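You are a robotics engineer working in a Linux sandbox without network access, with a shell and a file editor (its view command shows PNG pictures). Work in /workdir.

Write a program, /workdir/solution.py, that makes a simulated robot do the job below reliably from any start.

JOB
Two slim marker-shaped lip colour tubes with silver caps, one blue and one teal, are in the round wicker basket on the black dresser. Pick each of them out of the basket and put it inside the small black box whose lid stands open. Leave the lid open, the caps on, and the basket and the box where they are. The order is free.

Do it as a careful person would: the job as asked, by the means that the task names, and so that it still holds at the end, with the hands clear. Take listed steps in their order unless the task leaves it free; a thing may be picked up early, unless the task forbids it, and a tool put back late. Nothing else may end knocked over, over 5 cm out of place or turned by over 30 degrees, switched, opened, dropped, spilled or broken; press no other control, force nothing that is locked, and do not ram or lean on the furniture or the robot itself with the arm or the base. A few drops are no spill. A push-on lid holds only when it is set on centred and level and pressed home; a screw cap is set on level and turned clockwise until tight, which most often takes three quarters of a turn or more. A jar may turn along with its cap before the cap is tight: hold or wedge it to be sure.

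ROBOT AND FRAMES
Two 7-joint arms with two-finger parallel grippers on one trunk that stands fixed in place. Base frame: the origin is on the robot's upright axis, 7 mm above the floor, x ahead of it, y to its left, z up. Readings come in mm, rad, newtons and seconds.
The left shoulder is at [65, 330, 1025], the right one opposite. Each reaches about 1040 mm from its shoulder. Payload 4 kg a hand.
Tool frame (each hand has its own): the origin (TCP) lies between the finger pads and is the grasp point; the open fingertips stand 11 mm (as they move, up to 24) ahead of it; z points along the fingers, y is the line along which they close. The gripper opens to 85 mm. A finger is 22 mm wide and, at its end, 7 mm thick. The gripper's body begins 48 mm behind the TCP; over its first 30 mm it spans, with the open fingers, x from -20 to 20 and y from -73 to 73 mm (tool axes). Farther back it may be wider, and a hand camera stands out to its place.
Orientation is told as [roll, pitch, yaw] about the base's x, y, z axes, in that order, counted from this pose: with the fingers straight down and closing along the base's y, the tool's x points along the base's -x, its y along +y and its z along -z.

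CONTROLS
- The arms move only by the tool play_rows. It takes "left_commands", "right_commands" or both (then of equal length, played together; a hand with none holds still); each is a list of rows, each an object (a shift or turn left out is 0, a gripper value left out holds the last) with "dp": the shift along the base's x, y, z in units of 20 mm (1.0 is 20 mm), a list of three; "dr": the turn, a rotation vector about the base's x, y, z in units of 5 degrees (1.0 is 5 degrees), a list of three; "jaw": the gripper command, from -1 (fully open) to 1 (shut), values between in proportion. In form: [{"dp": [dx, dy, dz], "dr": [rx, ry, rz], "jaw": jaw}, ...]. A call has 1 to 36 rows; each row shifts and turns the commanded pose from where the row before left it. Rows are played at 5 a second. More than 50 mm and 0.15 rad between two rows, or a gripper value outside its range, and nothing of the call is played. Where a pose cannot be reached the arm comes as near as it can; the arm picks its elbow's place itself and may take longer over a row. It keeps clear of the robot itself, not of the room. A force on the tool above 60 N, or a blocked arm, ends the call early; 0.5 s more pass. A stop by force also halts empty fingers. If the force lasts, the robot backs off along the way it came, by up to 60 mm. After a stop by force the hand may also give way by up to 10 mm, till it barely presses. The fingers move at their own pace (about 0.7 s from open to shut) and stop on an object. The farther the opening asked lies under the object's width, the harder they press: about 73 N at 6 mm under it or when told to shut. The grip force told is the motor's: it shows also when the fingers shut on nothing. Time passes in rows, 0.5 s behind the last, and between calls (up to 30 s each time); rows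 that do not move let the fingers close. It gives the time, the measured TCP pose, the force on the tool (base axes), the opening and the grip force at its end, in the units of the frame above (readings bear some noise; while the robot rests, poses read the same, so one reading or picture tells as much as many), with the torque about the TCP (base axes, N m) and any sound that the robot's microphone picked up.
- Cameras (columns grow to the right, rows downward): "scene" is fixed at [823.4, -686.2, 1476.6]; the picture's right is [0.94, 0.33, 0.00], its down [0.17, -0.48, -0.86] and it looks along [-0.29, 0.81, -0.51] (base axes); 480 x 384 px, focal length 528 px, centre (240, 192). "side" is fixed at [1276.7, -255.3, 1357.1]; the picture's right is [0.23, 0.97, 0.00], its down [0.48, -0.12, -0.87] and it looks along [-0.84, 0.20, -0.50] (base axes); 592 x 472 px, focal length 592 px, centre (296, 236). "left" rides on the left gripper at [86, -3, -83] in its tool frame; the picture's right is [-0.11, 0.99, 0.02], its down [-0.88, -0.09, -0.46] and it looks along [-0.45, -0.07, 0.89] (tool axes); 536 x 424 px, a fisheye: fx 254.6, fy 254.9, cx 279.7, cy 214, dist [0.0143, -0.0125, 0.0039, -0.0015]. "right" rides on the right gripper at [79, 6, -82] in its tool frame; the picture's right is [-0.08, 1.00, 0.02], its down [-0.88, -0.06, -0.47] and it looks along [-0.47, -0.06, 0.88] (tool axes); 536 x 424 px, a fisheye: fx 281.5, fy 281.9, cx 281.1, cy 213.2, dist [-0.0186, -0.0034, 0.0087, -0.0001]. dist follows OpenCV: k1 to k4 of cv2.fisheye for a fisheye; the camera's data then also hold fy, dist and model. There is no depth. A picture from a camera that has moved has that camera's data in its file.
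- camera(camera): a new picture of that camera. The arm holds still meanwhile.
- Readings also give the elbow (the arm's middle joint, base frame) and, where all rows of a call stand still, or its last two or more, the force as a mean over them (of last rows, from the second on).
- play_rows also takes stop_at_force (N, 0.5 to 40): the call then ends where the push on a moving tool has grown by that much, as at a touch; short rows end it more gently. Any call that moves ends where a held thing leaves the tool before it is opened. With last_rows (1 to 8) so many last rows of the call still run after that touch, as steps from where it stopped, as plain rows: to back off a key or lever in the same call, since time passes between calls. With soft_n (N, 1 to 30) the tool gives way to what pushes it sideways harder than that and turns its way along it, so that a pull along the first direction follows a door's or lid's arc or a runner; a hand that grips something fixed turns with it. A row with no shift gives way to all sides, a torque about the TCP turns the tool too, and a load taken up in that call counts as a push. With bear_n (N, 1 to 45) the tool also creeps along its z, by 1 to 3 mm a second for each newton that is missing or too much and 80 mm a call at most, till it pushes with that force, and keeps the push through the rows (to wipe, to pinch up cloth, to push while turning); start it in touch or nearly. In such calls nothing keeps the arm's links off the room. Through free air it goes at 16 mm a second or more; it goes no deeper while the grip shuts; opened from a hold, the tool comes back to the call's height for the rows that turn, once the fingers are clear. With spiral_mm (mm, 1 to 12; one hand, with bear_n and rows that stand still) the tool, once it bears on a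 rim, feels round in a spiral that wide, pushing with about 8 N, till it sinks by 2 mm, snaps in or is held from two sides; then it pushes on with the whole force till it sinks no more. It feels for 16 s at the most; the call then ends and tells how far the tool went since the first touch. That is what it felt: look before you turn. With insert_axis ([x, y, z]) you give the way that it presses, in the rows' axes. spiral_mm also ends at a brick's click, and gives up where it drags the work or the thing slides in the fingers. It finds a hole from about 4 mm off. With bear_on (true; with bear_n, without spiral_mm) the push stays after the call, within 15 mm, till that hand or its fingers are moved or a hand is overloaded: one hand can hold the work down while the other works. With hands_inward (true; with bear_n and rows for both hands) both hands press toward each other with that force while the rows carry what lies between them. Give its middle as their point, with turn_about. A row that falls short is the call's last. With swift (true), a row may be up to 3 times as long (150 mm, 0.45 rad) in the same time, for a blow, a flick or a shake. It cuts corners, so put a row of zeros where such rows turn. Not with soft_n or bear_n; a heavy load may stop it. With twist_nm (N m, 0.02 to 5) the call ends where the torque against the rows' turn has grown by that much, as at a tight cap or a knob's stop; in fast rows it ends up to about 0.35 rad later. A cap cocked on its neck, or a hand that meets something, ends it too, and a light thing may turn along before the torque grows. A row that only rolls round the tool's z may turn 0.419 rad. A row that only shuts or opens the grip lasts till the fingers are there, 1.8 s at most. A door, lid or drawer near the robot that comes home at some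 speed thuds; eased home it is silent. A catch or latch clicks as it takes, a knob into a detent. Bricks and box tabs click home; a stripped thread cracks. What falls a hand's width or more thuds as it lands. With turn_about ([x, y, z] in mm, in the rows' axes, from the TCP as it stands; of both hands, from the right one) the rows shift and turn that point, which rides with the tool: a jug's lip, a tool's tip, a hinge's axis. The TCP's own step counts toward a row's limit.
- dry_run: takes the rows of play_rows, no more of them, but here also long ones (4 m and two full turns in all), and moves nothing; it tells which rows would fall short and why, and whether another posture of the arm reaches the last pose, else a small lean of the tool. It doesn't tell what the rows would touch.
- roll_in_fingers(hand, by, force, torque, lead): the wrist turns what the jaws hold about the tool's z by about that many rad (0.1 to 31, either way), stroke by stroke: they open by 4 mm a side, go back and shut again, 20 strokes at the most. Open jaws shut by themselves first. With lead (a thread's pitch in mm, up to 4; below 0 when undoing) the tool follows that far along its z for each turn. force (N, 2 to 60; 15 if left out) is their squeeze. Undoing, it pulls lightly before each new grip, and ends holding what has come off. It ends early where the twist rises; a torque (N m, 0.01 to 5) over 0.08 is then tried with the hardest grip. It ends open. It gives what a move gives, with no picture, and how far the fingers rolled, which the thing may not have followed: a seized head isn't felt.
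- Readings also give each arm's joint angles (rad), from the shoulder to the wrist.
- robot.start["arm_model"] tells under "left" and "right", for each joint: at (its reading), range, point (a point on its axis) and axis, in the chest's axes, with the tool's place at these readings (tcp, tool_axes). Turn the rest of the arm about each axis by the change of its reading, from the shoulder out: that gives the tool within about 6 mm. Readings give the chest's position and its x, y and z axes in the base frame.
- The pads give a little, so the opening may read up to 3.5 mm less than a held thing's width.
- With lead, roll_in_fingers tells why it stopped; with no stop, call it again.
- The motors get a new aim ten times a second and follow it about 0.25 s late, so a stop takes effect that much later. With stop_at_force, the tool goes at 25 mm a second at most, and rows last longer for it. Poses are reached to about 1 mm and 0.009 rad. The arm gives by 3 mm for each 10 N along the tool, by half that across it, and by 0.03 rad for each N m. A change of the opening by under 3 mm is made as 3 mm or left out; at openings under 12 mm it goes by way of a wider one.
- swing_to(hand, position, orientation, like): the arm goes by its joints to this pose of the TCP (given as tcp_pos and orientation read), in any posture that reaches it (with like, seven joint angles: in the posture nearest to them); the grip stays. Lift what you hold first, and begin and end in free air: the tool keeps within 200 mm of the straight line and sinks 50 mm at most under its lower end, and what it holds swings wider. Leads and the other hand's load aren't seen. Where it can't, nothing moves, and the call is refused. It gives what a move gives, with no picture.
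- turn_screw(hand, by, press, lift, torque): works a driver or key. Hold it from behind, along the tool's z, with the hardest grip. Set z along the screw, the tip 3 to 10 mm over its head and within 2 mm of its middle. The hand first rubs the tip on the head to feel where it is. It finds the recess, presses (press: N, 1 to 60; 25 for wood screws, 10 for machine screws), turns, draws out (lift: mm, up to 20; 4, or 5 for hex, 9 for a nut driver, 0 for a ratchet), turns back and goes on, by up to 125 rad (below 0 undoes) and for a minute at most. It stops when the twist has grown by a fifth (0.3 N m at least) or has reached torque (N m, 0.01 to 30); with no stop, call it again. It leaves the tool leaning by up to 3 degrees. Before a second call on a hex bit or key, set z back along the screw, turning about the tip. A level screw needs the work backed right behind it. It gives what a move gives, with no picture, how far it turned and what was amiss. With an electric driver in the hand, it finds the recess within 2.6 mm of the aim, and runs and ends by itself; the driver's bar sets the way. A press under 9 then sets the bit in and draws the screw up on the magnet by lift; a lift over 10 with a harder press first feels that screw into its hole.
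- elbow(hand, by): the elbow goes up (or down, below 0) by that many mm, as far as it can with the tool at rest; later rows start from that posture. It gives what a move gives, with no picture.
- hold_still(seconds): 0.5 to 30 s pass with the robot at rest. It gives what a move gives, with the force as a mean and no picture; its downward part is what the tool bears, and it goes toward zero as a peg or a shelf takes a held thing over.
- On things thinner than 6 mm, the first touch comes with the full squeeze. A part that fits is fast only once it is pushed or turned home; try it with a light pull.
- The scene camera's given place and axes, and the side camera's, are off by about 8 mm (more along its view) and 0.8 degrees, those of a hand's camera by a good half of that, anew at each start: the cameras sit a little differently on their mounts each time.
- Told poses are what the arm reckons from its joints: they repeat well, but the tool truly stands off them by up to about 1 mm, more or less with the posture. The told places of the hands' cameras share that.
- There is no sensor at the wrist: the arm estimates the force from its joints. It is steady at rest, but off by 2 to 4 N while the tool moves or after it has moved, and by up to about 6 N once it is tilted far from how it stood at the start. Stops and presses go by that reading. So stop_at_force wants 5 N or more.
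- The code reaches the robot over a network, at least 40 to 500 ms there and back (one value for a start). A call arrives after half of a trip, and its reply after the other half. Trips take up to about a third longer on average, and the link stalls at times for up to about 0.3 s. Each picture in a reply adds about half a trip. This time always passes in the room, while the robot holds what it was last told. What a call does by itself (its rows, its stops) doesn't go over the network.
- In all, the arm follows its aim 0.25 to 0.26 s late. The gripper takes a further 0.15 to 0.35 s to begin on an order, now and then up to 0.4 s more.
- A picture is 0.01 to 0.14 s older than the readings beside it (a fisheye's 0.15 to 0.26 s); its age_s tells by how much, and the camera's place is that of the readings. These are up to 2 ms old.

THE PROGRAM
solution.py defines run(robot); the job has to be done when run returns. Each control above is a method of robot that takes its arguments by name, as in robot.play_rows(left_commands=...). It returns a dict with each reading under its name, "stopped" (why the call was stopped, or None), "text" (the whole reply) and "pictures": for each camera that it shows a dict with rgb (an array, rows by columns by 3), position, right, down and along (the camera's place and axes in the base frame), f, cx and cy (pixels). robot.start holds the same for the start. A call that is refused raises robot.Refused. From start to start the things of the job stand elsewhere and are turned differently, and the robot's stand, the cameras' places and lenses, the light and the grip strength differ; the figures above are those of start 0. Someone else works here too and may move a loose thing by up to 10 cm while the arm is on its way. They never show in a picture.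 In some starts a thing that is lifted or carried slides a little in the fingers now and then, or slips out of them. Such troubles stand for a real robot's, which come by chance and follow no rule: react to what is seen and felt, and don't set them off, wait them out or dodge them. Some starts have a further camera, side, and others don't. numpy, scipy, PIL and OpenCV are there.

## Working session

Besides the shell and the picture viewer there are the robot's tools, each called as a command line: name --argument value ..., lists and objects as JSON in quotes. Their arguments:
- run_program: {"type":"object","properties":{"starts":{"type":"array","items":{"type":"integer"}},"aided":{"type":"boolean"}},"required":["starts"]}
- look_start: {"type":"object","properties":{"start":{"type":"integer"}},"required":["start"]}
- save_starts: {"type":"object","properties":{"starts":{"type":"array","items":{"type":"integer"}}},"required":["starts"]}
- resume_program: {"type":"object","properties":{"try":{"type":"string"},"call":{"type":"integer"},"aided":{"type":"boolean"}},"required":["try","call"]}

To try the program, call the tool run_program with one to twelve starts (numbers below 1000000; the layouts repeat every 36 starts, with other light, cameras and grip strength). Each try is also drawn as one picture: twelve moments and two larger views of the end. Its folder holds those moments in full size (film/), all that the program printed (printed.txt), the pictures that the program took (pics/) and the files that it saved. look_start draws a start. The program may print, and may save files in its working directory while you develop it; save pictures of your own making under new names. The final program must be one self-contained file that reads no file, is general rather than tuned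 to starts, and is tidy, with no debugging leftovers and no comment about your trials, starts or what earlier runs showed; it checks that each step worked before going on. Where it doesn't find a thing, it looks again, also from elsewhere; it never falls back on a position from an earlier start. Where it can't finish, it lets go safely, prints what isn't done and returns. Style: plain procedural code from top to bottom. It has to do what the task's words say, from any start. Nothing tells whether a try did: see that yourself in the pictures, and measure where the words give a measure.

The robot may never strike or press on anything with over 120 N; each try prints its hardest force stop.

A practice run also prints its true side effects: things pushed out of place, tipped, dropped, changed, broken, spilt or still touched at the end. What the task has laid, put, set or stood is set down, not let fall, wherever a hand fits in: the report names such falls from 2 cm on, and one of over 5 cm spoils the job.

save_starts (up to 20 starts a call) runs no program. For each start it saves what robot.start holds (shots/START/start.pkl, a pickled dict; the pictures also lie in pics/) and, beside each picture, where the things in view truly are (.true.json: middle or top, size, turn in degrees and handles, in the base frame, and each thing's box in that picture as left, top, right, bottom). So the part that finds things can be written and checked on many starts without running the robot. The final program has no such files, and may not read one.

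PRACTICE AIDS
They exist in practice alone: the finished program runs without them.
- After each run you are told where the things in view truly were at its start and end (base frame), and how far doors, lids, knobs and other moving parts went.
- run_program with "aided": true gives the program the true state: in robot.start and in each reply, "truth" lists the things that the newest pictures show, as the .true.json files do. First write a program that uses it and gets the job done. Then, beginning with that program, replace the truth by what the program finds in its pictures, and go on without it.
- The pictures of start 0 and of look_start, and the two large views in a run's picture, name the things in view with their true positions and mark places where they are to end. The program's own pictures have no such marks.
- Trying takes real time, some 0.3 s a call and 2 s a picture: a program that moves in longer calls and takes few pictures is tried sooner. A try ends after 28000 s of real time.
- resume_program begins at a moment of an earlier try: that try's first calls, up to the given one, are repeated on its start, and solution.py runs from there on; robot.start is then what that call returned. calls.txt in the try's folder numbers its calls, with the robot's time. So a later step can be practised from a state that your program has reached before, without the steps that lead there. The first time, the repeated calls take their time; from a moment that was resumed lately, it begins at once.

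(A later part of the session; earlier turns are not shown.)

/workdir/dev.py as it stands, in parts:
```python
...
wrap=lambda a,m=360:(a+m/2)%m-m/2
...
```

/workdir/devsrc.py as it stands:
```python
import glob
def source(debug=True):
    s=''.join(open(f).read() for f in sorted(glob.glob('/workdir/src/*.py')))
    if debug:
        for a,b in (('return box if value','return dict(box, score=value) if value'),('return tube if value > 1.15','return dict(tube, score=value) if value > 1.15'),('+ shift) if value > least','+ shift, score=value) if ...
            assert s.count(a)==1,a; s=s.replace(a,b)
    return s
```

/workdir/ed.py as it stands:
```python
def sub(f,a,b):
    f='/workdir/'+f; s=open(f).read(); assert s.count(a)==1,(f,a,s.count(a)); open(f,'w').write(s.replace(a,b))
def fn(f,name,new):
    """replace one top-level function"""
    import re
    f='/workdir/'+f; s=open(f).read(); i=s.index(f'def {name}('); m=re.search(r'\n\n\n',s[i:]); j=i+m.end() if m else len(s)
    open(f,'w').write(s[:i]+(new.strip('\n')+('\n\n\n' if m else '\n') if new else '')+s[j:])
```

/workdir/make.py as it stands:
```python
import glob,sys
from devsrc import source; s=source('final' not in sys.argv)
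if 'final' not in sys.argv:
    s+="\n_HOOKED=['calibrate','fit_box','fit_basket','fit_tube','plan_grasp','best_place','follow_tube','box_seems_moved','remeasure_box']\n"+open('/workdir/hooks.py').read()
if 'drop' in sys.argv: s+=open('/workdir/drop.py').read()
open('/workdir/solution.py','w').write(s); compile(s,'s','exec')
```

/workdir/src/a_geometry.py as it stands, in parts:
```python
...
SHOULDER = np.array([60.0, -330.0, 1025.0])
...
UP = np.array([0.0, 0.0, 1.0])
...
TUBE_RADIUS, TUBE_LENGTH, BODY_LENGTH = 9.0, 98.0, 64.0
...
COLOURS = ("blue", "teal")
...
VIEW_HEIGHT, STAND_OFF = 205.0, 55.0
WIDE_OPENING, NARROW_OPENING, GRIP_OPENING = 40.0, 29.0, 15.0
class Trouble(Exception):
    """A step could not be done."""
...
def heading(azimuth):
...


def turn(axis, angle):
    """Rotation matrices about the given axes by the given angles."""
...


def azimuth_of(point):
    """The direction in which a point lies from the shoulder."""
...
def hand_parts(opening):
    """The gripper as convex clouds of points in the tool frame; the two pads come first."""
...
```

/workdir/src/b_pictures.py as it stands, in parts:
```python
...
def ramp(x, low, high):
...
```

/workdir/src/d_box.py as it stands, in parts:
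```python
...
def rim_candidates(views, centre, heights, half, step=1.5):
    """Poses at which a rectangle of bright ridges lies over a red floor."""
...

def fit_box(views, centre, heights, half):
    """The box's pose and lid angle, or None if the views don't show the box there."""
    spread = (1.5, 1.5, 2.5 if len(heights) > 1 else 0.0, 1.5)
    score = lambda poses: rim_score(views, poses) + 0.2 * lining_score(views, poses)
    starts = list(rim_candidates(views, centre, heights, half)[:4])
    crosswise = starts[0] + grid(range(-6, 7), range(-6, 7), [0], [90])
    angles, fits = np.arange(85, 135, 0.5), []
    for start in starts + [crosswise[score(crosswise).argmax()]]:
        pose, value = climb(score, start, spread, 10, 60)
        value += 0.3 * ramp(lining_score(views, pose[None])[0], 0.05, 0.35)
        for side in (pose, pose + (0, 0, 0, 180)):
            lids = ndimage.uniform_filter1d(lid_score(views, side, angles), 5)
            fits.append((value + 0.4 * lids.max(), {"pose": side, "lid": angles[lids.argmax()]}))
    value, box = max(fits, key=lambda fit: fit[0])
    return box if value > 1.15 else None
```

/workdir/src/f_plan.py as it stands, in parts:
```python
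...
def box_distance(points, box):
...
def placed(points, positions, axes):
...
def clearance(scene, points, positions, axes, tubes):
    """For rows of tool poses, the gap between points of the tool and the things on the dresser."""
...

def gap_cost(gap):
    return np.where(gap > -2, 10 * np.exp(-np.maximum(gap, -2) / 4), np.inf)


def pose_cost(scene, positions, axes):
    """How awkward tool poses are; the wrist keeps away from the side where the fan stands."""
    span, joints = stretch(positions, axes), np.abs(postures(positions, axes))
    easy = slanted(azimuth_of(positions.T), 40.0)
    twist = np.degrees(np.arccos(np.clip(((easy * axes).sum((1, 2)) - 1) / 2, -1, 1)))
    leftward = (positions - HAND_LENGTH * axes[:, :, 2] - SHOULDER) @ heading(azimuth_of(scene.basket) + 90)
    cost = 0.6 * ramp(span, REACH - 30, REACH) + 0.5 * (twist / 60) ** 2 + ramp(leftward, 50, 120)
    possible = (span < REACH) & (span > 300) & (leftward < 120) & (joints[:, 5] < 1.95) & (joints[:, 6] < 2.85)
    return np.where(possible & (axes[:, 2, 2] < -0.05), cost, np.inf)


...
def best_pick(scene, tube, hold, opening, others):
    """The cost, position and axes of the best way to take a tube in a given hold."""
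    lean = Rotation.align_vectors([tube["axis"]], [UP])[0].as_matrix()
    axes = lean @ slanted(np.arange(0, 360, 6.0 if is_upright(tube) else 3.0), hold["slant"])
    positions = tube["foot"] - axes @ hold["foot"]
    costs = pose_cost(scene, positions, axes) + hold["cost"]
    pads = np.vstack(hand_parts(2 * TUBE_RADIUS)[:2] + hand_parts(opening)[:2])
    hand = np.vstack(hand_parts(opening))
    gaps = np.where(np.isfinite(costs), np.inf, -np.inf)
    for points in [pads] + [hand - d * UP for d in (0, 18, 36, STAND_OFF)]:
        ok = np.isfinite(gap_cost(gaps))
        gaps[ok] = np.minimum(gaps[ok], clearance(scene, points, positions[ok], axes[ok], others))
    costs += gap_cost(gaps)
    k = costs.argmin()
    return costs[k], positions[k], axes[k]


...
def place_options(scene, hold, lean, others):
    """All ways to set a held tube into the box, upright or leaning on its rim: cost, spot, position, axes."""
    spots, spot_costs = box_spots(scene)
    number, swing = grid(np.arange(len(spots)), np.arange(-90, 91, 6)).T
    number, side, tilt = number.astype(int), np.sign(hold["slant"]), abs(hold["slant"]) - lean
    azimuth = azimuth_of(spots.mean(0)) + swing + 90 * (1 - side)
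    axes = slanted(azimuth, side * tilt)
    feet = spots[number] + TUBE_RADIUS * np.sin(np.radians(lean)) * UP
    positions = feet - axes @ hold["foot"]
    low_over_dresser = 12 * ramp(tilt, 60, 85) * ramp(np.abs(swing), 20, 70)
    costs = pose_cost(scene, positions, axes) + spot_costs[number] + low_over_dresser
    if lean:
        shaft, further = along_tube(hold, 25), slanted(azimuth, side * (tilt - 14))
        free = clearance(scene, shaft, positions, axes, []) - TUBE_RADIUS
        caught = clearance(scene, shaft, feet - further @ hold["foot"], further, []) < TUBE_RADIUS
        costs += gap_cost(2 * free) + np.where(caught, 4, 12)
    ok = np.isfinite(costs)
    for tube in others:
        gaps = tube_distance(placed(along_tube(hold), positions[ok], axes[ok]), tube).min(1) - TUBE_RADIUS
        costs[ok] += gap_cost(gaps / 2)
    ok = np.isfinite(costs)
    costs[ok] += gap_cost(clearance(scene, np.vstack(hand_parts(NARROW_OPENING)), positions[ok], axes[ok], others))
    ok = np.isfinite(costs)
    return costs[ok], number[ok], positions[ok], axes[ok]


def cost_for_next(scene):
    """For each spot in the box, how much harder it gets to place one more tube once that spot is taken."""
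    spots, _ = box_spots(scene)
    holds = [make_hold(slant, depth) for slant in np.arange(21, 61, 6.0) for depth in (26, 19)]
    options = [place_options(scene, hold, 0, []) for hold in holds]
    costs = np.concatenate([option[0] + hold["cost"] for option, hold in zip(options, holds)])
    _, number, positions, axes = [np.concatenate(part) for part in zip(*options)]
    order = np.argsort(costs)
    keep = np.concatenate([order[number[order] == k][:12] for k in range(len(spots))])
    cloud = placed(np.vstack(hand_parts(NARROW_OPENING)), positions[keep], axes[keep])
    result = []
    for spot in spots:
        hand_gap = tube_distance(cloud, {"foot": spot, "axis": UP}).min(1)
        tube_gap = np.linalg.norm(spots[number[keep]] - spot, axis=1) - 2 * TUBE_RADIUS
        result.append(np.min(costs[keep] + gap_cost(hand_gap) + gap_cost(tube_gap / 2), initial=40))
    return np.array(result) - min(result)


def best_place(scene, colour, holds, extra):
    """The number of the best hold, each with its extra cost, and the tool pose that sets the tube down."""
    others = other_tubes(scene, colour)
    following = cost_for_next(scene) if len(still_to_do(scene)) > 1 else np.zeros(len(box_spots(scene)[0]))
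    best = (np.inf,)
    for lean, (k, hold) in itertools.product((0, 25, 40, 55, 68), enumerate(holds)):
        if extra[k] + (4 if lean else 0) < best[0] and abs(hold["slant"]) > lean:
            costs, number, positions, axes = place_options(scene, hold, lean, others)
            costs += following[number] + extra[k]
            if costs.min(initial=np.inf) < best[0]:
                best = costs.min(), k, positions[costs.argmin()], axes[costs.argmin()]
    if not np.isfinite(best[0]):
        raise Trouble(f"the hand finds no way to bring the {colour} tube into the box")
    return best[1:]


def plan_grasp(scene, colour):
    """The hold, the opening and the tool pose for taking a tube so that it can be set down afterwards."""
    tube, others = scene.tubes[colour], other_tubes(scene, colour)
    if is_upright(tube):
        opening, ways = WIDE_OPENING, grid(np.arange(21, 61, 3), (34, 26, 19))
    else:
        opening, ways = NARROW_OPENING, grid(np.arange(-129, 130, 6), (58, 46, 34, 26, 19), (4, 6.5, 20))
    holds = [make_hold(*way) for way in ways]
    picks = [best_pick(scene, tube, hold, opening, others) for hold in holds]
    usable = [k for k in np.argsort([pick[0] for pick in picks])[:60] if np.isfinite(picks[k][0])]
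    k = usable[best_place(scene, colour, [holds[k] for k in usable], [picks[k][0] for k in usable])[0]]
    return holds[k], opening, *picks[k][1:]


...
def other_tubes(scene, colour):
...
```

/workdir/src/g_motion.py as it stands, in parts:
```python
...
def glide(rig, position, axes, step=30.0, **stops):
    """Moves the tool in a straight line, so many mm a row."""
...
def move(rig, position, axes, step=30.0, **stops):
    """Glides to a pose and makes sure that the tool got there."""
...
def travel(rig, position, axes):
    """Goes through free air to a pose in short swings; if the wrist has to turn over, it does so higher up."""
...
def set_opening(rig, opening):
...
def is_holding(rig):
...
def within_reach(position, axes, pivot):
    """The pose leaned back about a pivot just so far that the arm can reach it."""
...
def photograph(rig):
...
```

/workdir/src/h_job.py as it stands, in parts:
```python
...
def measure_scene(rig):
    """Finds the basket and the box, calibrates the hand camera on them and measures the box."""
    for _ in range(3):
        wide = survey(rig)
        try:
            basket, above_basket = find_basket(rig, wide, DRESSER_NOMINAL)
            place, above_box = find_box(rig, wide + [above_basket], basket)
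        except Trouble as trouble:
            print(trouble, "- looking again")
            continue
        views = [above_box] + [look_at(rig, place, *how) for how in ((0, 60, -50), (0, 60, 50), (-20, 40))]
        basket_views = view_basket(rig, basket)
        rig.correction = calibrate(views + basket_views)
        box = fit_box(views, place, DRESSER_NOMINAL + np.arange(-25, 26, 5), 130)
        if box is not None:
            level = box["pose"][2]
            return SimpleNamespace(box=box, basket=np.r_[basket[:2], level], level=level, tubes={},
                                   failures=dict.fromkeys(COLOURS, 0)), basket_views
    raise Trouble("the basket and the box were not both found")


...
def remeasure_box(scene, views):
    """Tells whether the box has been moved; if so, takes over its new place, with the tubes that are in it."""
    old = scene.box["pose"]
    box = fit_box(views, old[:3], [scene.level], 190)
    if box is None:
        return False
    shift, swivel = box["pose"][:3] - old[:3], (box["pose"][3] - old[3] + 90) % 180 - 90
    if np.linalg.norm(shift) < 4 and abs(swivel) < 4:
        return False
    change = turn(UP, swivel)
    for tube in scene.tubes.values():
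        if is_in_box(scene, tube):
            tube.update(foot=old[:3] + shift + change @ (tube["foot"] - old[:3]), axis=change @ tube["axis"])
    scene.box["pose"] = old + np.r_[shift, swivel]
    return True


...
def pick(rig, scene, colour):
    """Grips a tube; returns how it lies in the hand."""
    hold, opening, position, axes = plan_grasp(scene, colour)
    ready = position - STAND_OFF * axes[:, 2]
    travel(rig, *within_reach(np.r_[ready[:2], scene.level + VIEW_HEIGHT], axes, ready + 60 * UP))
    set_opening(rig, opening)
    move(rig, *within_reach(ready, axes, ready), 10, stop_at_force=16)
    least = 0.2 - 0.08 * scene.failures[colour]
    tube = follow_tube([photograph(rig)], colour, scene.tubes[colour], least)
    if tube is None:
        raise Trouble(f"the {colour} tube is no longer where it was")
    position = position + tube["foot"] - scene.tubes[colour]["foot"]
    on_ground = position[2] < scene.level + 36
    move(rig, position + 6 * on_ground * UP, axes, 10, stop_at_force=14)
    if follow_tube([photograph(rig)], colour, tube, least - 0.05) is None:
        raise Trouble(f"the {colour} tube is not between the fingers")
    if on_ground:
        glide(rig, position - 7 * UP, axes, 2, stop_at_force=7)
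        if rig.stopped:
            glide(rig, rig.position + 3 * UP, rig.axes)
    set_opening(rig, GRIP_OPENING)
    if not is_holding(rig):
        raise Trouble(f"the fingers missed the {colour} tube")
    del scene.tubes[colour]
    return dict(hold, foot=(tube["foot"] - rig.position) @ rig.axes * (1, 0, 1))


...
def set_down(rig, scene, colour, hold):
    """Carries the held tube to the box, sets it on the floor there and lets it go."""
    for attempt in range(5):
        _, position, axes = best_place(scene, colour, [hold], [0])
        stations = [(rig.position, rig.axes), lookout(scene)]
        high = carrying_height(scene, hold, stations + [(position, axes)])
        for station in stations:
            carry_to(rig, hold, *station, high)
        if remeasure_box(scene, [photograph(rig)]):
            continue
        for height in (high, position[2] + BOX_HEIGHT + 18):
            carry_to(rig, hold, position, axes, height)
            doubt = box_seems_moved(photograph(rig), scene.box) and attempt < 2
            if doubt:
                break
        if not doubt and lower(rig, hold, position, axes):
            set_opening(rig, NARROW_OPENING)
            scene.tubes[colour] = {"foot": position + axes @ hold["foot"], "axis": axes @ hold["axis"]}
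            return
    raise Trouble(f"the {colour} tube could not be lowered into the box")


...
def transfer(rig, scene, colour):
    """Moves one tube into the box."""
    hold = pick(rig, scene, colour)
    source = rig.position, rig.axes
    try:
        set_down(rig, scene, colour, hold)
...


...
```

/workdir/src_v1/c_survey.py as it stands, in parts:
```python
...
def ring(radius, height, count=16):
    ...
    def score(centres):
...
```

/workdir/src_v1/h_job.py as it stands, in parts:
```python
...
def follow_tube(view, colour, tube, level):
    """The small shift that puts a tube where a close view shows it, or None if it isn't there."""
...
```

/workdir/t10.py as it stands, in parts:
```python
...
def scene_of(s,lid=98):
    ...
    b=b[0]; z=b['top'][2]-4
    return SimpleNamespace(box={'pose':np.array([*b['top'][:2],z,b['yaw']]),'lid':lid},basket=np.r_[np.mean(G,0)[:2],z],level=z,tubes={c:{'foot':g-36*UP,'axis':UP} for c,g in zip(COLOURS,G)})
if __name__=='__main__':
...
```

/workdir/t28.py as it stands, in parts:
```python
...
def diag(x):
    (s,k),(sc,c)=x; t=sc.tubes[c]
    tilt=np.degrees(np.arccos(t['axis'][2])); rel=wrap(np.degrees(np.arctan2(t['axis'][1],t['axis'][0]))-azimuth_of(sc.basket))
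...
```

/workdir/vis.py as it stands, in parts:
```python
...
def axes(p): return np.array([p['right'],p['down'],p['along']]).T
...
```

View /workdir/pics/s.png

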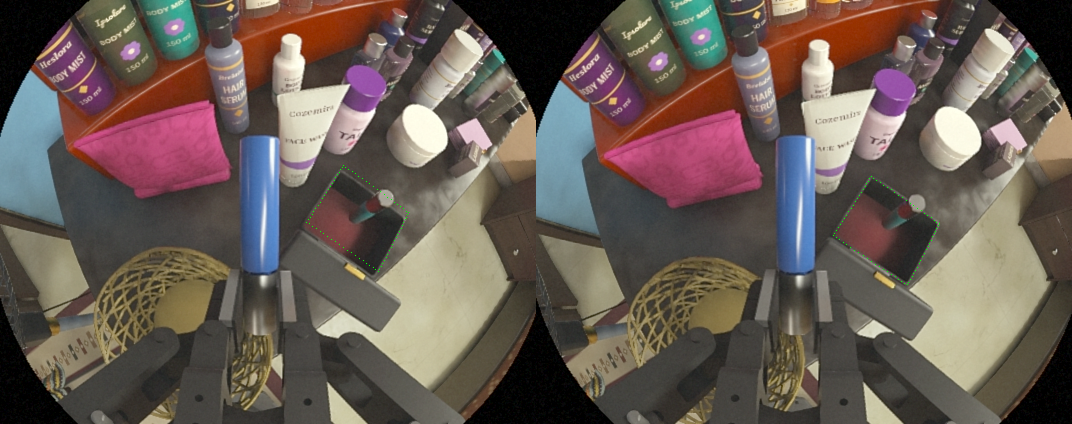

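```bash
cd /workdir && cat > /tmp/e.py <<'E'
import sys; sys.path.insert(0,'/workdir')
from ed import *
sub('src/d_box.py','''def fit_box(views, centre, heights, half):
    """The box's pose and lid angle, or None if the views don't show the box there."""''','''def fit_box(views, centre, heights, half, expected=()):
    """The box's pose and lid angle, or None if the views don't show it; expected poses are slightly favoured."""''')
sub('src/d_box.py','''    for start in starts + [crosswise[score(crosswise).argmax()]]:''','''    for k, start in enumerate([*expected, *starts, crosswise[score(crosswise).argmax()]]):''')
sub('src/d_box.py','''    starts = list(rim_candidates(views, centre, heights, half)[:4])''','''    starts = rim_candidates(views, centre, heights, half)[:4]''')
sub('src/d_box.py','''[0], 0.05, 0.35)''','''[0], 0.05, 0.35) + 0.1 * (k < len(expected))''')
sub('src/h_job.py','''fit_box(views, old[:3], [scene.level], 190)''','''fit_box(views, old[:3], [scene.level], 190, [old])''')
# fingers sweep the room between them
sub('src/f_plan.py','''def gap_cost(gap):''','''def hand_cloud(opening):
    """Points of the whole hand, and of the room that the fingers sweep as they shut."""
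    return np.vstack(hand_parts(opening) + hand_parts(10.0)[:4])


def gap_cost(gap):''')
sub('src/f_plan.py','''    pads = np.vstack(hand_parts(2 * TUBE_RADIUS)[:2] + hand_parts(opening)[:2])
    hand = np.vstack(hand_parts(opening))
''','''    pads, hand = np.vstack(hand_parts(opening)[:2]), hand_cloud(opening)
''')
sub('src/f_plan.py','clearance(scene, np.vstack(hand_parts(NARROW_OPENING)), positions[ok]','clearance(scene, hand_cloud(NARROW_OPENING), positions[ok]')
sub('src/f_plan.py','placed(np.vstack(hand_parts(NARROW_OPENING)), positions[keep]','placed(hand_cloud(NARROW_OPENING), positions[keep]')
# varied retries
sub('src/f_plan.py','''    usable = [k for k in np.argsort([pick[0] for pick in picks])[:60] if np.isfinite(picks[k][0])]
    k = usable[best_place(scene, colour, [holds[k] for k in usable], [picks[k][0] for k in usable])[0]]
''','''    costs = np.array([cost + repeat_cost(scene, position[None])[0] for cost, position, _ in picks])
    usable = [k for k in np.argsort(costs)[:60] if np.isfinite(costs[k])]
    k = usable[best_place(scene, colour, [holds[k] for k in usable], costs[usable])[0]]
''')
sub('src/f_plan.py','''def pose_cost(scene''','''def repeat_cost(scene, positions):
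    """High near the tool positions that have been aimed at in vain."""
    distances = np.linalg.norm(positions[:, None] - np.reshape(scene.in_vain, (-1, 3)), axis=2)
    return 20 * ramp(-distances, -25, 0).sum(1)


def pose_cost(scene''')
sub('src/f_plan.py','''            costs += following[number] + extra[k]''','''            costs += following[number] + repeat_cost(scene, positions) + extra[k]''')
sub('src/h_job.py','''tubes={},
                                   failures=dict.fromkeys(COLOURS, 0))''','''tubes={},
                                   failures=dict.fromkeys(COLOURS, 0), in_vain=[])''')
fn('src/h_job.py','pick','''
def pick(rig, scene, colour, hold, opening, position, axes):
    """Grips a tube as planned; returns how it lies in the hand."""
    ready = position - STAND_OFF * axes[:, 2]
    travel(rig, *within_reach(np.r_[ready[:2], scene.level + VIEW_HEIGHT], axes, ready + 60 * UP))
    set_opening(rig, opening)
    move(rig, *within_reach(ready, axes, ready), 10, stop_at_force=16)
    least = 0.2 - 0.08 * scene.failures[colour]
    tube = follow_tube([photograph(rig)], colour, scene.tubes[colour], least)
    if tube is None:
        raise Trouble(f"the {colour} tube is no longer where it was")
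    shift = tube["foot"] - scene.tubes[colour]["foot"]
    position = position + shift - (shift @ tube["axis"]) * tube["axis"]
    on_ground = position[2] < scene.level + 36
    move(rig, position + 6 * on_ground * UP, axes, 10, stop_at_force=14)
    if follow_tube([photograph(rig)], colour, tube, least - 0.07) is None:
        raise Trouble(f"the {colour} tube is not between the fingers")
    if on_ground:
        glide(rig, position - 7 * UP, axes, 2, stop_at_force=7)
        if rig.stopped:
            glide(rig, rig.position + 3 * UP, rig.axes)
    set_opening(rig, GRIP_OPENING)
    if not is_holding(rig):
        set_opening(rig, opening)
        raise Trouble(f"the fingers missed the {colour} tube")
    del scene.tubes[colour]
    return dict(hold, foot=(tube["foot"] - rig.position) @ rig.axes * (1, 0, 1))
''')
sub('src/h_job.py','''            return
    raise Trouble(f"the {colour} tube could not be lowered''','''            return
        scene.in_vain += [] if doubt else [position]
    raise Trouble(f"the {colour} tube could not be lowered''')
sub('src/h_job.py','''    hold = pick(rig, scene, colour)
''','''    hold, opening, position, axes = plan_grasp(scene, colour)
    try:
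        hold = pick(rig, scene, colour, hold, opening, position, axes)
    except Trouble:
        scene.in_vain.append(position)
        raise
''')
sub('t10.py',"level=z,","level=z,in_vain=[],")
sub('t28.py',"(s,k),(sc,c)=x;","(s,k),(sc,c)=x; sc.in_vain=[];")
E
python3 /tmp/e.py; python3 make.py; python3 t10.py $(seq 0 35) | awk '{print $1,$3,$4,$7,$(NF>20?12:12),"|",$16,$17,$20,$(NF-2)}' | paste -sd';' | fold -w 220; time python3 t28.py
```

```text
0 sl36 d33 gap8 gap15 | sl27 d33 gap20 gap14;1 sl45 d26 gap10 gap22 | sl33 d33 gap17 gap14;2 sl21 d33 gap15 gap14 | sl24 d33 gap18 gap14;3 sl54 d19 gap11 az37 | | sl51 az-10 gap8;4 sl33 d33 gap9 gap14 | sl33 d33 gap20 ga
p14;5 sl48 d26 gap9 az36 | | sl36 az-18 gap13;7 sl42 d26 gap10 gap22 | sl33 d33 gap17 gap14;8 sl45 d26 gap10 gap22 | sl27 d33 gap19 gap14;9 sl45 d26 gap9 gap22 | sl24 d33 gap18 gap14;10 sl42 d26 gap10 gap17 | sl30 d33 ga
p20 gap14;11 sl36 d26 gap16 az12 | | sl39 az27 gap15;12 sl30 d33 gap12 gap15 | sl36 d33 gap21 gap15;13 sl39 d26 gap14 gap20 | sl30 d33 gap18 gap14;15 sl48 d26 gap9 gap18 | sl27 d33 gap18 gap14;17 sl42 d26 gap10 gap21 | s
l30 d33 gap19 gap14;18 sl45 d26 gap9 gap22 | sl33 d33 gap17 gap14;19 sl45 d26 gap10 gap22 | sl39 d33 gap17 gap14;20 sl24 d33 gap17 gap14 | sl27 d33 gap20 gap14;21 sl24 d33 gap17 gap14 | sl24 d33 gap18 gap14;22 sl45 d26 g
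ap9 gap17 | sl30 d33 gap18 gap14;23 sl60 d19 gap8 az43 | | sl51 az-17 gap9;24 sl27 d33 gap15 az35 | | sl33 az22 gap13;25 sl33 d19 gap9 gap6 | sl30 d19 gap26 gap11;26 sl54 d19 gap11 gap17 | sl45 d26 gap19 gap18;27 sl42 d2
6 gap10 az48 | | sl30 az-19 gap14;28 sl24 d26 gap15 gap13 | sl27 d26 gap24 gap10;29 sl27 d33 gap15 gap14 | sl39 d33 gap17 gap15;30 sl45 d26 gap10 gap22 | sl30 d33 gap20 gap14;31 sl42 d26 gap10 gap22 | sl30 d33 gap22 gap1
4;33 sl30 d19 gap10 gap11 | sl27 d26 gap24 gap9;34 sl24 d33 gap18 gap14 | sl42 d33 gap21 gap15;35 sl33 d33 gap10 gap14 | sl30 d33 gap21 gap14
3,3 D818 tilt90 rel-94 slants []
23,0 D801 tilt35 rel-178 slants [-69, -63, -57, -51, -45, -39, -33, -27, -21, -15, -9, -3, 3, 9, 15, 21, 27, 33, 39, 45, 51, 57, 63, 69]
33,1 D712 tilt90 rel-33 slants [-129, -123, -117, -111, -105, -99, -93, 93, 99, 105, 111, 117, 123, 129]
33,2 D712 tilt90 rel175 slants [-93, -87, -81, -75, -69, -63, 63, 69, 75, 81]
real	2m14.323s
user	4m5.891s
sys	0m18.325s
```

```bash
cd /workdir && cat > t31.py <<'E'
from t10 import *
import multiprocessing as mp
def rand_scene(k):
    rng=np.random.default_rng(k)
    while True:
        s=int(rng.integers(36)); sc=scene_of(s,min(110,rng.uniform(96,114)))
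        if sc is None: continue
        dz=rng.uniform(860,880)-sc.level; sc.level+=dz
        sc.box['pose']+=np.r_[rng.uniform(-20,20,2),dz,rng.uniform(0,360)]; sh=np.r_[rng.uniform(-20,20,2),dz]; T=turn(UP,rng.uniform(-25,25))
        for t in sc.tubes.values(): t['foot']=sc.basket+sh+T@(t['foot']-sc.basket)
        sc.basket=sc.basket+sh
        if box_distance(sc.basket+np.vstack([ring(95,95,40),ring(75,50,40)]),sc.box).min()>8: return s,sc
def trial(k):
    s,sc=rand_scene(k); gaps=[]; leans=[]; d=[]
    info=f"{k}:{s} D{np.linalg.norm((sc.box['pose'][:3]-SHOULDER)[:2]):.0f} hinge{wrap(sc.box['pose'][3]+90-azimuth_of(sc.box['pose'])):.0f} lid{sc.box['lid']:.0f}"
    for c in sorted(COLOURS,key=lambda c:np.linalg.norm(sc.tubes[c]['foot']-SHOULDER)):
        try: hold,_,p,R=plan_grasp(sc,c)
        except Trouble as e: return -9,info+f' FAIL{len(gaps)//2}'
        oth=other_tubes(sc,c); _,P,A=best_place(sc,c,[hold],[0]); gaps+=[clearance(sc,hand_cloud(40),p[None],R[None],oth)[0],clearance(sc,hand_cloud(29),P[None],A[None],oth)[0]]
        sc.tubes[c]={'foot':P+A@hold['foot'],'axis':A@hold['axis']}; leans.append(int(round(np.degrees(np.arccos(min(1,sc.tubes[c]['axis'][2])))))); d.append(int(hold['slant']))
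    return (min(gaps) if not any(leans) else -5),info+f' {np.round(gaps)} lean{leans} sl{d}'
if __name__=='__main__':
    r=sorted(mp.Pool(2).map(trial,range(int(sys.argv[1])),1)); print(np.percentile([x[0] for x in r],[1,3,5,10,25,50]))
    for x in r[:14]: print(x[1])
E
time python3 t31.py 200
```

```text
[ 1.93  3.69  4.68  8.56  9.66 10.42]
6:19 D914 hinge179 lid103 [18.  0. 22.  0.] lean[0, 0] sl[42, 42]
162:19 D895 hinge152 lid100 [12.  1.  9.  7.] lean[0, 0] sl[45, 60]
129:19 D914 hinge-138 lid100 [12. 13. 10.  2.] lean[0, 0] sl[51, 60]
26:31 D859 hinge150 lid100 [11.  2. 18. 12.] lean[0, 0] sl[36, 48]
12:26 D864 hinge-153 lid101 [11.  2. 22.  8.] lean[0, 0] sl[36, 33]
56:13 D859 hinge144 lid96 [ 8.  4. 10. 11.] lean[0, 0] sl[60, 51]
127:18 D877 hinge-180 lid100 [13.  4. 24.  4.] lean[0, 0] sl[36, 36]
107:3 D893 hinge159 lid105 [11.  7. 22.  4.] lean[0, 0] sl[42, 39]
168:13 D863 hinge-176 lid97 [19.  4. 27.  4.] lean[0, 0] sl[33, 33]
79:3 D862 hinge177 lid97 [10.  4. 25.  5.] lean[0, 0] sl[33, 33]
192:23 D871 hinge173 lid101 [10.  5. 22.  5.] lean[0, 0] sl[36, 33]
145:18 D859 hinge-147 lid101 [17.  5. 18. 14.] lean[0, 0] sl[42, 48]
91:26 D848 hinge-159 lid110 [13.  8. 20. 15.] lean[0, 0] sl[30, 33]
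188:3 D873 hinge128 lid107 [ 8. 14. 16. 15.] lean[0, 0] sl[51, 42]
real	6m23.910s
user	10m56.054s
sys	1m41.735s
```

```bash
cd /workdir && cat > drop.py <<'E'

_set_down = set_down; _count = []
def set_down(rig, scene, colour, hold):
    rng = np.random.default_rng(int(abs(rig.robot.start['right_tcp_pos'][0]) * 10 + scene.level)); _count.append(1)
    if len(_count) == rng.integers(1, 3):
        p = rig.position + rng.uniform(40, 90) * UP
        glide(rig, *within_reach(p, turn(heading(np.array(rng.uniform(0, 360))), 20.0) @ rig.axes, p))
        set_opening(rig, 30); glide(rig, *within_reach(p + 50 * UP, rig.axes, p + 50 * UP)); set_opening(rig, 15)
        raise Trouble('test drop')
    _set_down(rig, scene, colour, hold)
E
python3 make.py drop
```

```text
(no output)
```

run_program --starts '[130,134,136,139,169,177]' --aided true

```text
start 130: the program ran to its end; ended at 391 s after 177 calls; force stops 0; side effects: none; picture: runs/012_start130/film.png
truly, at the start (base frame, mm): lip gloss middle [691.0, 153.0, 916.0], turned -49.0 degrees; bangle box top [825.0, -9.0, 879.0], turned -51.0 degrees; lip gloss middle [723.0, 115.0, 916.0], turned -49.0 degrees; pedestal fan head middle [545.0, 392.0, 1181.0], turned to 0.2 degrees (shut 0.0, open -22.0); pedestal fan blades middle [545.0, 398.0, 1183.0], turned to -0.0 degrees (shut 0.0, open 360.0); pedestal fan swing knob middle [553.0, 553.0, 1288.0], slid to -0.0 (shut 0.0, open 12.0); pedestal fan neck middle [539.0, 528.0, 1064.0], turned to 0.0 degrees (shut 0.0, open -75.0)
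truly, at the end (base frame, mm): 
truly, parts that move: pedestal fan head turns from 0 (shut) to -22 (open) degrees: 0.2 at the start, 0.2 to 0.2 on the way, 0.2 at the end; pedestal fan blades turns from 0 (shut) to 360 (open) degrees: -0 at the start, -0 to -0 on the way, -0 at the end; pedestal fan swing knob slides from 0 (shut) to 12 (open) mm: -0 at the start, -0 to -0 on the way, -0 at the end; pedestal fan neck turns from 0 (shut) to -75 (open) degrees: 0 at the start, 0 to 0 on the way, 0 at the end; bangle box lid turns from 0 (shut) to 110 (open) degrees: 100 at the start, 100 to 100 on the way, 100 at the end
Moving the teal tube failed: test drop
Done: both tubes are inside the box.

start 134: the program ran to its end; ended at 666 s after 323 calls; force stops 0; side effects: none; picture: runs/012_start134/film.png
truly, at the start (base frame, mm): lip gloss middle [704.0, 92.0, 921.0], turned -64.0 degrees; bangle box top [894.0, -151.0, 884.0], turned 158.0 degrees; lip gloss middle [726.0, 48.0, 921.0], turned -64.0 degrees; pedestal fan neck middle [602.0, 470.0, 1069.0], turned to 0.0 degrees (shut 0.0, open -75.0); pedestal fan blades middle [594.0, 340.0, 1188.0], turned to -0.0 degrees (shut 0.0, open 360.0); pedestal fan head middle [593.0, 334.0, 1187.0], turned to 0.2 degrees (shut 0.0, open -22.0); pedestal fan speed switch middle [574.0, 440.0, 900.0], slid to 0.0 (shut 0.0, open 60.0)
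truly, at the end (base frame, mm): lip gloss middle [920.0, -164.0, 914.0], turned -88.0 degrees; bangle box top [894.0, -151.0, 884.0], turned 158.0 degrees; lip gloss middle [889.0, -130.0, 903.0], turned -162.0 degrees; bangle box lid middle [867.0, -219.0, 973.0], turned to 107.1 degrees (shut 0.0, open 110.0); lip gloss cap middle [922.0, -196.0, 945.0], turned -88.0 degrees; bangle box middle [894.0, -151.0, 907.0], turned 158.0 degrees; lip gloss cap middle [931.0, -136.0, 916.0], turned -162.0 degrees; talc bottle cap middle [1017.0, -114.0, 1001.0], turned -56.0 degrees; cold cream jar lid middle [1032.0, -238.0, 933.0], turned -44.0 degrees; talc bottle middle [1017.0, -114.0, 941.0], turned -56.0 degrees; cold cream jar middle [1032.0, -238.0, 908.0], turned -44.0 degrees; face wash tube middle [1003.0, -20.0, 973.0], turned -42.0 degrees; perfume bottle cap middle [1107.0, -142.0, 1000.0], turned -49.0 degrees; lashes box middle [1013.0, -339.0, 910.0], turned -31.0 degrees; perfume bottle cap middle [1130.0, -192.0, 995.0], turned -47.0 degrees; body lotion bottle cap middle [1078.0, -32.0, 993.0], turned -53.0 degrees
truly, parts that move: pedestal fan neck turns from 0 (shut) to -75 (open) degrees: 0 at the start, 0 to 0 on the way, 0 at the end; pedestal fan blades turns from 0 (shut) to 360 (open) degrees: -0 at the start, -0 to -0 on the way, -0 at the end; pedestal fan head turns from 0 (shut) to -22 (open) degrees: 0.2 at the start, 0.2 to 0.2 on the way, 0.2 at the end; pedestal fan speed switch slides from 0 (shut) to 60 (open) mm: 0 at the start, 0 to 0 on the way, 0 at the end; pedestal fan swing knob slides from 0 (shut) to 12 (open) mm: -0 at the start, -0 to -0 on the way, -0 at the end; bangle box lid turns from 0 (shut) to 110 (open) degrees: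 106.9 at the start, 106.9 to 107.1 on the way, 107.1 at the end; body mist pump slides from 0 (shut) to 5 (open) mm: -0 at the start, -0 to -0 on the way, -0 at the end; dresser top left drawer slides from 0 (shut) to 340 (open) mm: 0 at the start, 0 to 0 on the way, 0 at the end
Moving the teal tube failed: the fingers missed the teal tube
Moving the teal tube failed: the fingers missed the teal tube
Moving the teal tube failed: test drop
Moving the teal tube failed: the fingers missed the teal tube
Moving the teal tube failed: the tube slipped out of the fingers
Done: both tubes are inside the box.

start 136: the program ran to its end; ended at 387 s after 180 calls; force stops 0; side effects: none; picture: runs/012_start136/film.png
truly, at the start (base frame, mm): lip gloss middle [619.0, 135.0, 904.0], turned -38.0 degrees; bangle box top [817.0, -51.0, 867.0], turned 100.0 degrees; lip gloss middle [658.0, 105.0, 904.0], turned -38.0 degrees; pedestal fan head middle [514.0, 367.0, 1170.0], turned to 0.2 degrees (shut 0.0, open -22.0); pedestal fan blades middle [514.0, 373.0, 1172.0], turned to -0.0 degrees (shut 0.0, open 360.0); lip gloss cap middle [619.0, 135.0, 949.0], turned -38.0 degrees; pedestal fan neck middle [515.0, 503.0, 1053.0], turned to 0.0 degrees (shut 0.0, open -75.0); lip gloss cap middle [658.0, 105.0, 949.0], turned -38.0 degrees; wicker basket middle [638.0, 120.0, 911.0], turned -38.0 degrees; pedestal fan swing knob middle [531.0, 527.0, 1277.0], slid to -0.0 (shut 0.0, open 12.0); pedestal fan speed switch middle [489.0, 472.0, 884.0], slid to 0.0 (shut 0.0, open 60.0); bangle box lid middle [752.0, -63.0, 960.0], turned to 97.9 degrees (shut 0.0, open 110.0)
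truly, at the end (base frame, mm): 
truly, parts that move: pedestal fan head turns from 0 (shut) to -22 (open) degrees: 0.2 at the start, 0.2 to 0.2 on the way, 0.2 at the end; pedestal fan blades turns from 0 (shut) to 360 (open) degrees: -0 at the start, -0 to -0 on the way, -0 at the end; pedestal fan neck turns from 0 (shut) to -75 (open) degrees: 0 at the start, 0 to 0 on the way, 0 at the end; pedestal fan swing knob slides from 0 (shut) to 12 (open) mm: -0 at the start, -0 to -0 on the way, -0 at the end; pedestal fan speed switch slides from 0 (shut) to 60 (open) mm: 0 at the start, 0 to 0 on the way, 0 at the end; bangle box lid turns from 0 (shut) to 110 (open) degrees: 97.9 at the start, 97.9 to 97.9 on the way, 97.9 at the end; body mist pump slides from 0 (shut) to 5 (open) mm: -0 at the start, -0 to -0 on the way, -0 at the end
Moving the blue tube failed: test drop
Done: both tubes are inside the box.

start 139: the program ran to its end; ended at 345 s after 169 calls; force stops 0; side effects: none; picture: runs/012_start139/film.png
truly, at the start (base frame, mm): lip gloss middle [637.0, 215.0, 912.0], turned -23.0 degrees; bangle box top [833.0, 13.0, 875.0], turned -113.0 degrees; lip gloss middle [683.0, 196.0, 912.0], turned -23.0 degrees; pedestal fan head middle [487.0, 427.0, 1178.0], turned to 0.2 degrees (shut 0.0, open -22.0); pedestal fan blades middle [487.0, 433.0, 1180.0], turned to -0.0 degrees (shut 0.0, open 360.0); pedestal fan neck middle [474.0, 562.0, 1061.0], turned to 0.0 degrees (shut 0.0, open -75.0); lip gloss cap middle [637.0, 215.0, 957.0], turned -23.0 degrees; lip gloss cap middle [683.0, 196.0, 957.0], turned -23.0 degrees; pedestal fan speed switch middle [451.0, 528.0, 892.0], slid to 0.0 (shut 0.0, open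 60.0); pedestal fan swing knob middle [487.0, 587.0, 1285.0], slid to -0.0 (shut 0.0, open 12.0); wicker basket middle [660.0, 205.0, 919.0], turned -23.0 degrees
truly, at the end (base frame, mm): lip gloss middle [819.0, 6.0, 885.0], turned 117.0 degrees; bangle box top [833.0, 13.0, 875.0], turned -113.0 degrees; lip gloss middle [841.0, 39.0, 911.0], turned -26.0 degrees; bangle box lid middle [895.0, -14.0, 968.0], turned to 98.2 degrees (shut 0.0, open 110.0); lip gloss cap middle [841.0, 39.0, 956.0], turned -26.0 degrees; bangle box middle [833.0, 13.0, 899.0], turned -113.0 degrees; lip gloss cap middle [858.0, 27.0, 885.0], turned 117.0 degrees; talc bottle cap middle [977.0, 54.0, 992.0], turned -47.0 degrees; face wash tube middle [923.0, 114.0, 964.0], turned -54.0 degrees; talc bottle middle [977.0, 54.0, 933.0], turned -47.0 degrees; cold cream jar lid middle [1012.0, -67.0, 924.0], turned -35.0 degrees; hair serum bottle cap middle [937.0, 182.0, 1043.0], turned -64.0 degrees; cold cream jar middle [1012.0, -67.0, 899.0], turned -35.0 degrees; face wash tube cap middle [923.0, 114.0, 882.0], turned -54.0 degrees; hair serum bottle middle [937.0, 182.0, 958.0], turned -64.0 degrees; perfume bottle cap middle [1071.0, 41.0, 991.0], turned -40.0 degrees
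truly, parts that move: pedestal fan head turns from 0 (shut) to -22 (open) degrees: 0.2 at the start, 0.2 to 0.2 on the way, 0.2 at the end; pedestal fan blades turns from 0 (shut) to 360 (open) degrees: -0 at the start, -0 to -0 on the way, -0 at the end; pedestal fan neck turns from 0 (shut) to -75 (open) degrees: 0 at the start, 0 to 0 on the way, 0 at the end; pedestal fan speed switch slides from 0 (shut) to 60 (open) mm: 0 at the start, 0 to 0 on the way, 0 at the end; pedestal fan swing knob slides from 0 (shut) to 12 (open) mm: -0 at the start, -0 to -0 on the way, -0 at the end; bangle box lid turns from 0 (shut) to 110 (open) degrees: 98 at the start, 98 to 98.2 on the way, 98.2 at the end; body mist pump slides from 0 (shut) to 5 (open) mm: -0 at the start, -0 to -0 on the way, -0 at the end
Moving the blue tube failed: test drop
Done: both tubes are inside the box.

start 169: the program ran to its end; ended at 305 s after 169 calls; force stops 0; side effects: none; picture: runs/012_start169/film.png
truly, at the start (base frame, mm): lip gloss middle [676.0, 171.0, 911.0], turned -52.0 degrees; bangle box top [870.0, -98.0, 874.0], turned 130.0 degrees; lip gloss middle [707.0, 132.0, 911.0], turned -52.0 degrees; pedestal fan head middle [539.0, 398.0, 1177.0], turned to 0.2 degrees (shut 0.0, open -22.0); pedestal fan blades middle [539.0, 404.0, 1178.0], turned to -0.0 degrees (shut 0.0, open 360.0); lip gloss cap middle [707.0, 132.0, 956.0], turned -52.0 degrees; bangle box lid middle [813.0, -147.0, 961.0], turned to 110.0 degrees (shut 0.0, open 110.0); lip gloss cap middle [676.0, 171.0, 956.0], turned -52.0 degrees; wicker basket middle [691.0, 151.0, 918.0], turned -52.0 degrees; pedestal fan neck middle [541.0, 534.0, 1060.0], turned to 0.0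 degrees (shut 0.0, open -75.0)
truly, at the end (base frame, mm): 
truly, parts that move: pedestal fan head turns from 0 (shut) to -22 (open) degrees: 0.2 at the start, 0.2 to 0.2 on the way, 0.2 at the end; pedestal fan blades turns from 0 (shut) to 360 (open) degrees: -0 at the start, -0 to -0 on the way, -0 at the end; bangle box lid turns from 0 (shut) to 110 (open) degrees: 110 at the start, 110 to 110 on the way, 110 at the end; pedestal fan neck turns from 0 (shut) to -75 (open) degrees: 0 at the start, 0 to 0 on the way, 0 at the end
Moving the teal tube failed: test drop
Done: both tubes are inside the box.

start 177: the program ran to its end; ended at 347 s after 175 calls; force stops 0; side effects: none; picture: runs/012_start177/film.png
truly, at the start (base frame, mm): lip gloss middle [667.0, 26.0, 908.0], turned -41.0 degrees; bangle box top [863.0, -113.0, 871.0], turned 114.0 degrees; lip gloss middle [705.0, -7.0, 908.0], turned -41.0 degrees; pedestal fan head middle [576.0, 275.0, 1174.0], turned to 0.2 degrees (shut 0.0, open -22.0); pedestal fan blades middle [577.0, 280.0, 1176.0], turned to -0.0 degrees (shut 0.0, open 360.0); pedestal fan neck middle [590.0, 410.0, 1057.0], turned to 0.0 degrees (shut 0.0, open -75.0); pedestal fan swing knob middle [608.0, 432.0, 1281.0], slid to -0.0 (shut 0.0, open 12.0); lip gloss cap middle [667.0, 26.0, 953.0], turned -41.0 degrees; lip gloss cap middle [705.0, -7.0, 953.0], turned -41.0 degrees; wicker basket middle [686.0, 10.0, 915.0], turned -41.0 degrees
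truly, at the end (base frame, mm): lip gloss middle [879.0, -120.0, 900.0], turned -159.0 degrees; bangle box top [863.0, -113.0, 871.0], turned 114.0 degrees; lip gloss middle [867.0, -87.0, 907.0], turned -63.0 degrees; bangle box lid middle [795.0, -144.0, 958.0], turned to 110.0 degrees (shut 0.0, open 110.0); lip gloss cap middle [867.0, -87.0, 952.0], turned -63.0 degrees; lip gloss cap middle [910.0, -137.0, 928.0], turned -159.0 degrees; talc bottle cap middle [984.0, -187.0, 988.0], turned -58.0 degrees; bangle box middle [863.0, -113.0, 895.0], turned 114.0 degrees; face wash tube middle [965.0, -94.0, 960.0], turned -30.0 degrees; talc bottle middle [984.0, -187.0, 929.0], turned -58.0 degrees; hair serum bottle cap middle [1018.0, -50.0, 1039.0], turned -34.0 degrees; make-up pouch middle [894.0, 14.0, 942.0]; body lotion bottle cap middle [1049.0, -108.0, 981.0], turned -55.0 degrees; face wash tube cap middle [965.0, -94.0, 878.0], turned -30.0 degrees; hair serum bottle middle [1018.0, -50.0, 954.0], turned -34.0 degrees; perfume bottle cap middle [1073.0, -218.0, 987.0], turned -51.0 degrees
truly, parts that move: pedestal fan head turns from 0 (shut) to -22 (open) degrees: 0.2 at the start, 0.2 to 0.2 on the way, 0.2 at the end; pedestal fan blades turns from 0 (shut) to 360 (open) degrees: -0 at the start, -0 to -0 on the way, -0 at the end; pedestal fan neck turns from 0 (shut) to -75 (open) degrees: 0 at the start, 0 to 0 on the way, 0 at the end; pedestal fan swing knob slides from 0 (shut) to 12 (open) mm: -0 at the start, -0 to -0 on the way, -0 at the end; bangle box lid turns from 0 (shut) to 110 (open) degrees: 110 at the start, 110 to 110 on the way, 110 at the end; body mist pump slides from 0 (shut) to 5 (open) mm: -0 at the start, -0 to -0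 on the way, -0 at the end; pedestal fan speed switch slides from 0 (shut) to 60 (open) mm: 0 at the start, 0 to 0 on the way, 0 at the end; dresser top left drawer slides from 0 (shut) to 340 (open) mm: 0 at the start, 0 to 0 on the way, 0 at the end
Moving the blue tube failed: test drop
Done: both tubes are inside the box.
```

```bash
cd /workdir && grep -E "pick/set_opening|carry_to/move|lower/glide|test|stopped" runs/012_start134/log.txt | awk '{o=""; for(i=1;i<=NF;i++) if($i ~ /^[og][0-9]/) o=o" "$i; print $1 o}' | paste -sd';' | fold -w 220; for d in runs/01*; do grep -E "pick/set_opening" $d/log.txt | awk '{for(i=1;i<=NF;i++) if($i ~ /^o1[0-9]/) printf "%s%s ", $i,$(i+1)}' | cut -d' ' -f1-2; done | paste -sd';' | fold -w 220
```

```text
57 o40.0 g0.2;62 o18.0 g5.5;63 o39.6 g0.0;93 o40.0 g0.0;98 o17.2 g3.5;99 o40.0 g0.0;129 o39.6 g0.1;134 o18.4 g21.3;135 o18.4 g22.0;136 o18.4 g22.0;138 o18.4 g21.9;140 o18.4 g21.6;142 o18.4 g21.6;143 o18.4 g22.6;175 o40.4
 g0.1;180 o18.4 g6.3;214 o29.1 g0.0;220 o18.0 g5.5;221 o28.8 g0.0;254 o28.8 g0.1;260 o18.4 g6.6;261 o18.4 g6.6;262 o18.4 g6.0;293 o28.4 g0.1;299 o18.0 g21.9;300 o18.0 g21.5;301 o18.0 g21.9;302 o18.0 g21.8;304 o18.0 g22.3
;306 o18.0 g22.2;308 o18.0 g22.0;309 o18.0 g21.8
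o18.2g16.9 o17.3g17.8;o17.1g15.7 o17.8g16.4;o18.5g17.2 o18.0g16.4;o18.5g19.8 o18.5g19.5;o18.4g19.5 o18.0g16.6;o16.7g20.4 o17.1g20.3;o18.3g33.1 o17.2g23.4;o17.2g18.5 o18.0g18.8;o16.8g19.1 o17.9g18.4;o18.0g20.8 o17.2g14.4;
o18.5g32.6 o18.5g31.5;o17.3g17.1 o17.3g17.2;o18.5g19.3 o17.2g13.5;o18.4g31.3 o18.0g23.3;o18.5g24.8 o17.5g16.1;o18.4g25.1 o17.9g25.9;o17.2g22.1 o18.4g18.9;o18.0g18.9 o17.5g18.2;o18.0g5.5 o17.2g3.5;o17.5g14.2 o16.8g20.4;o1
7.2g20.3 o18.3g28.9;o18.2g20.2 o17.5g13.2;o17.3g17.4 o18.0g17.6
```

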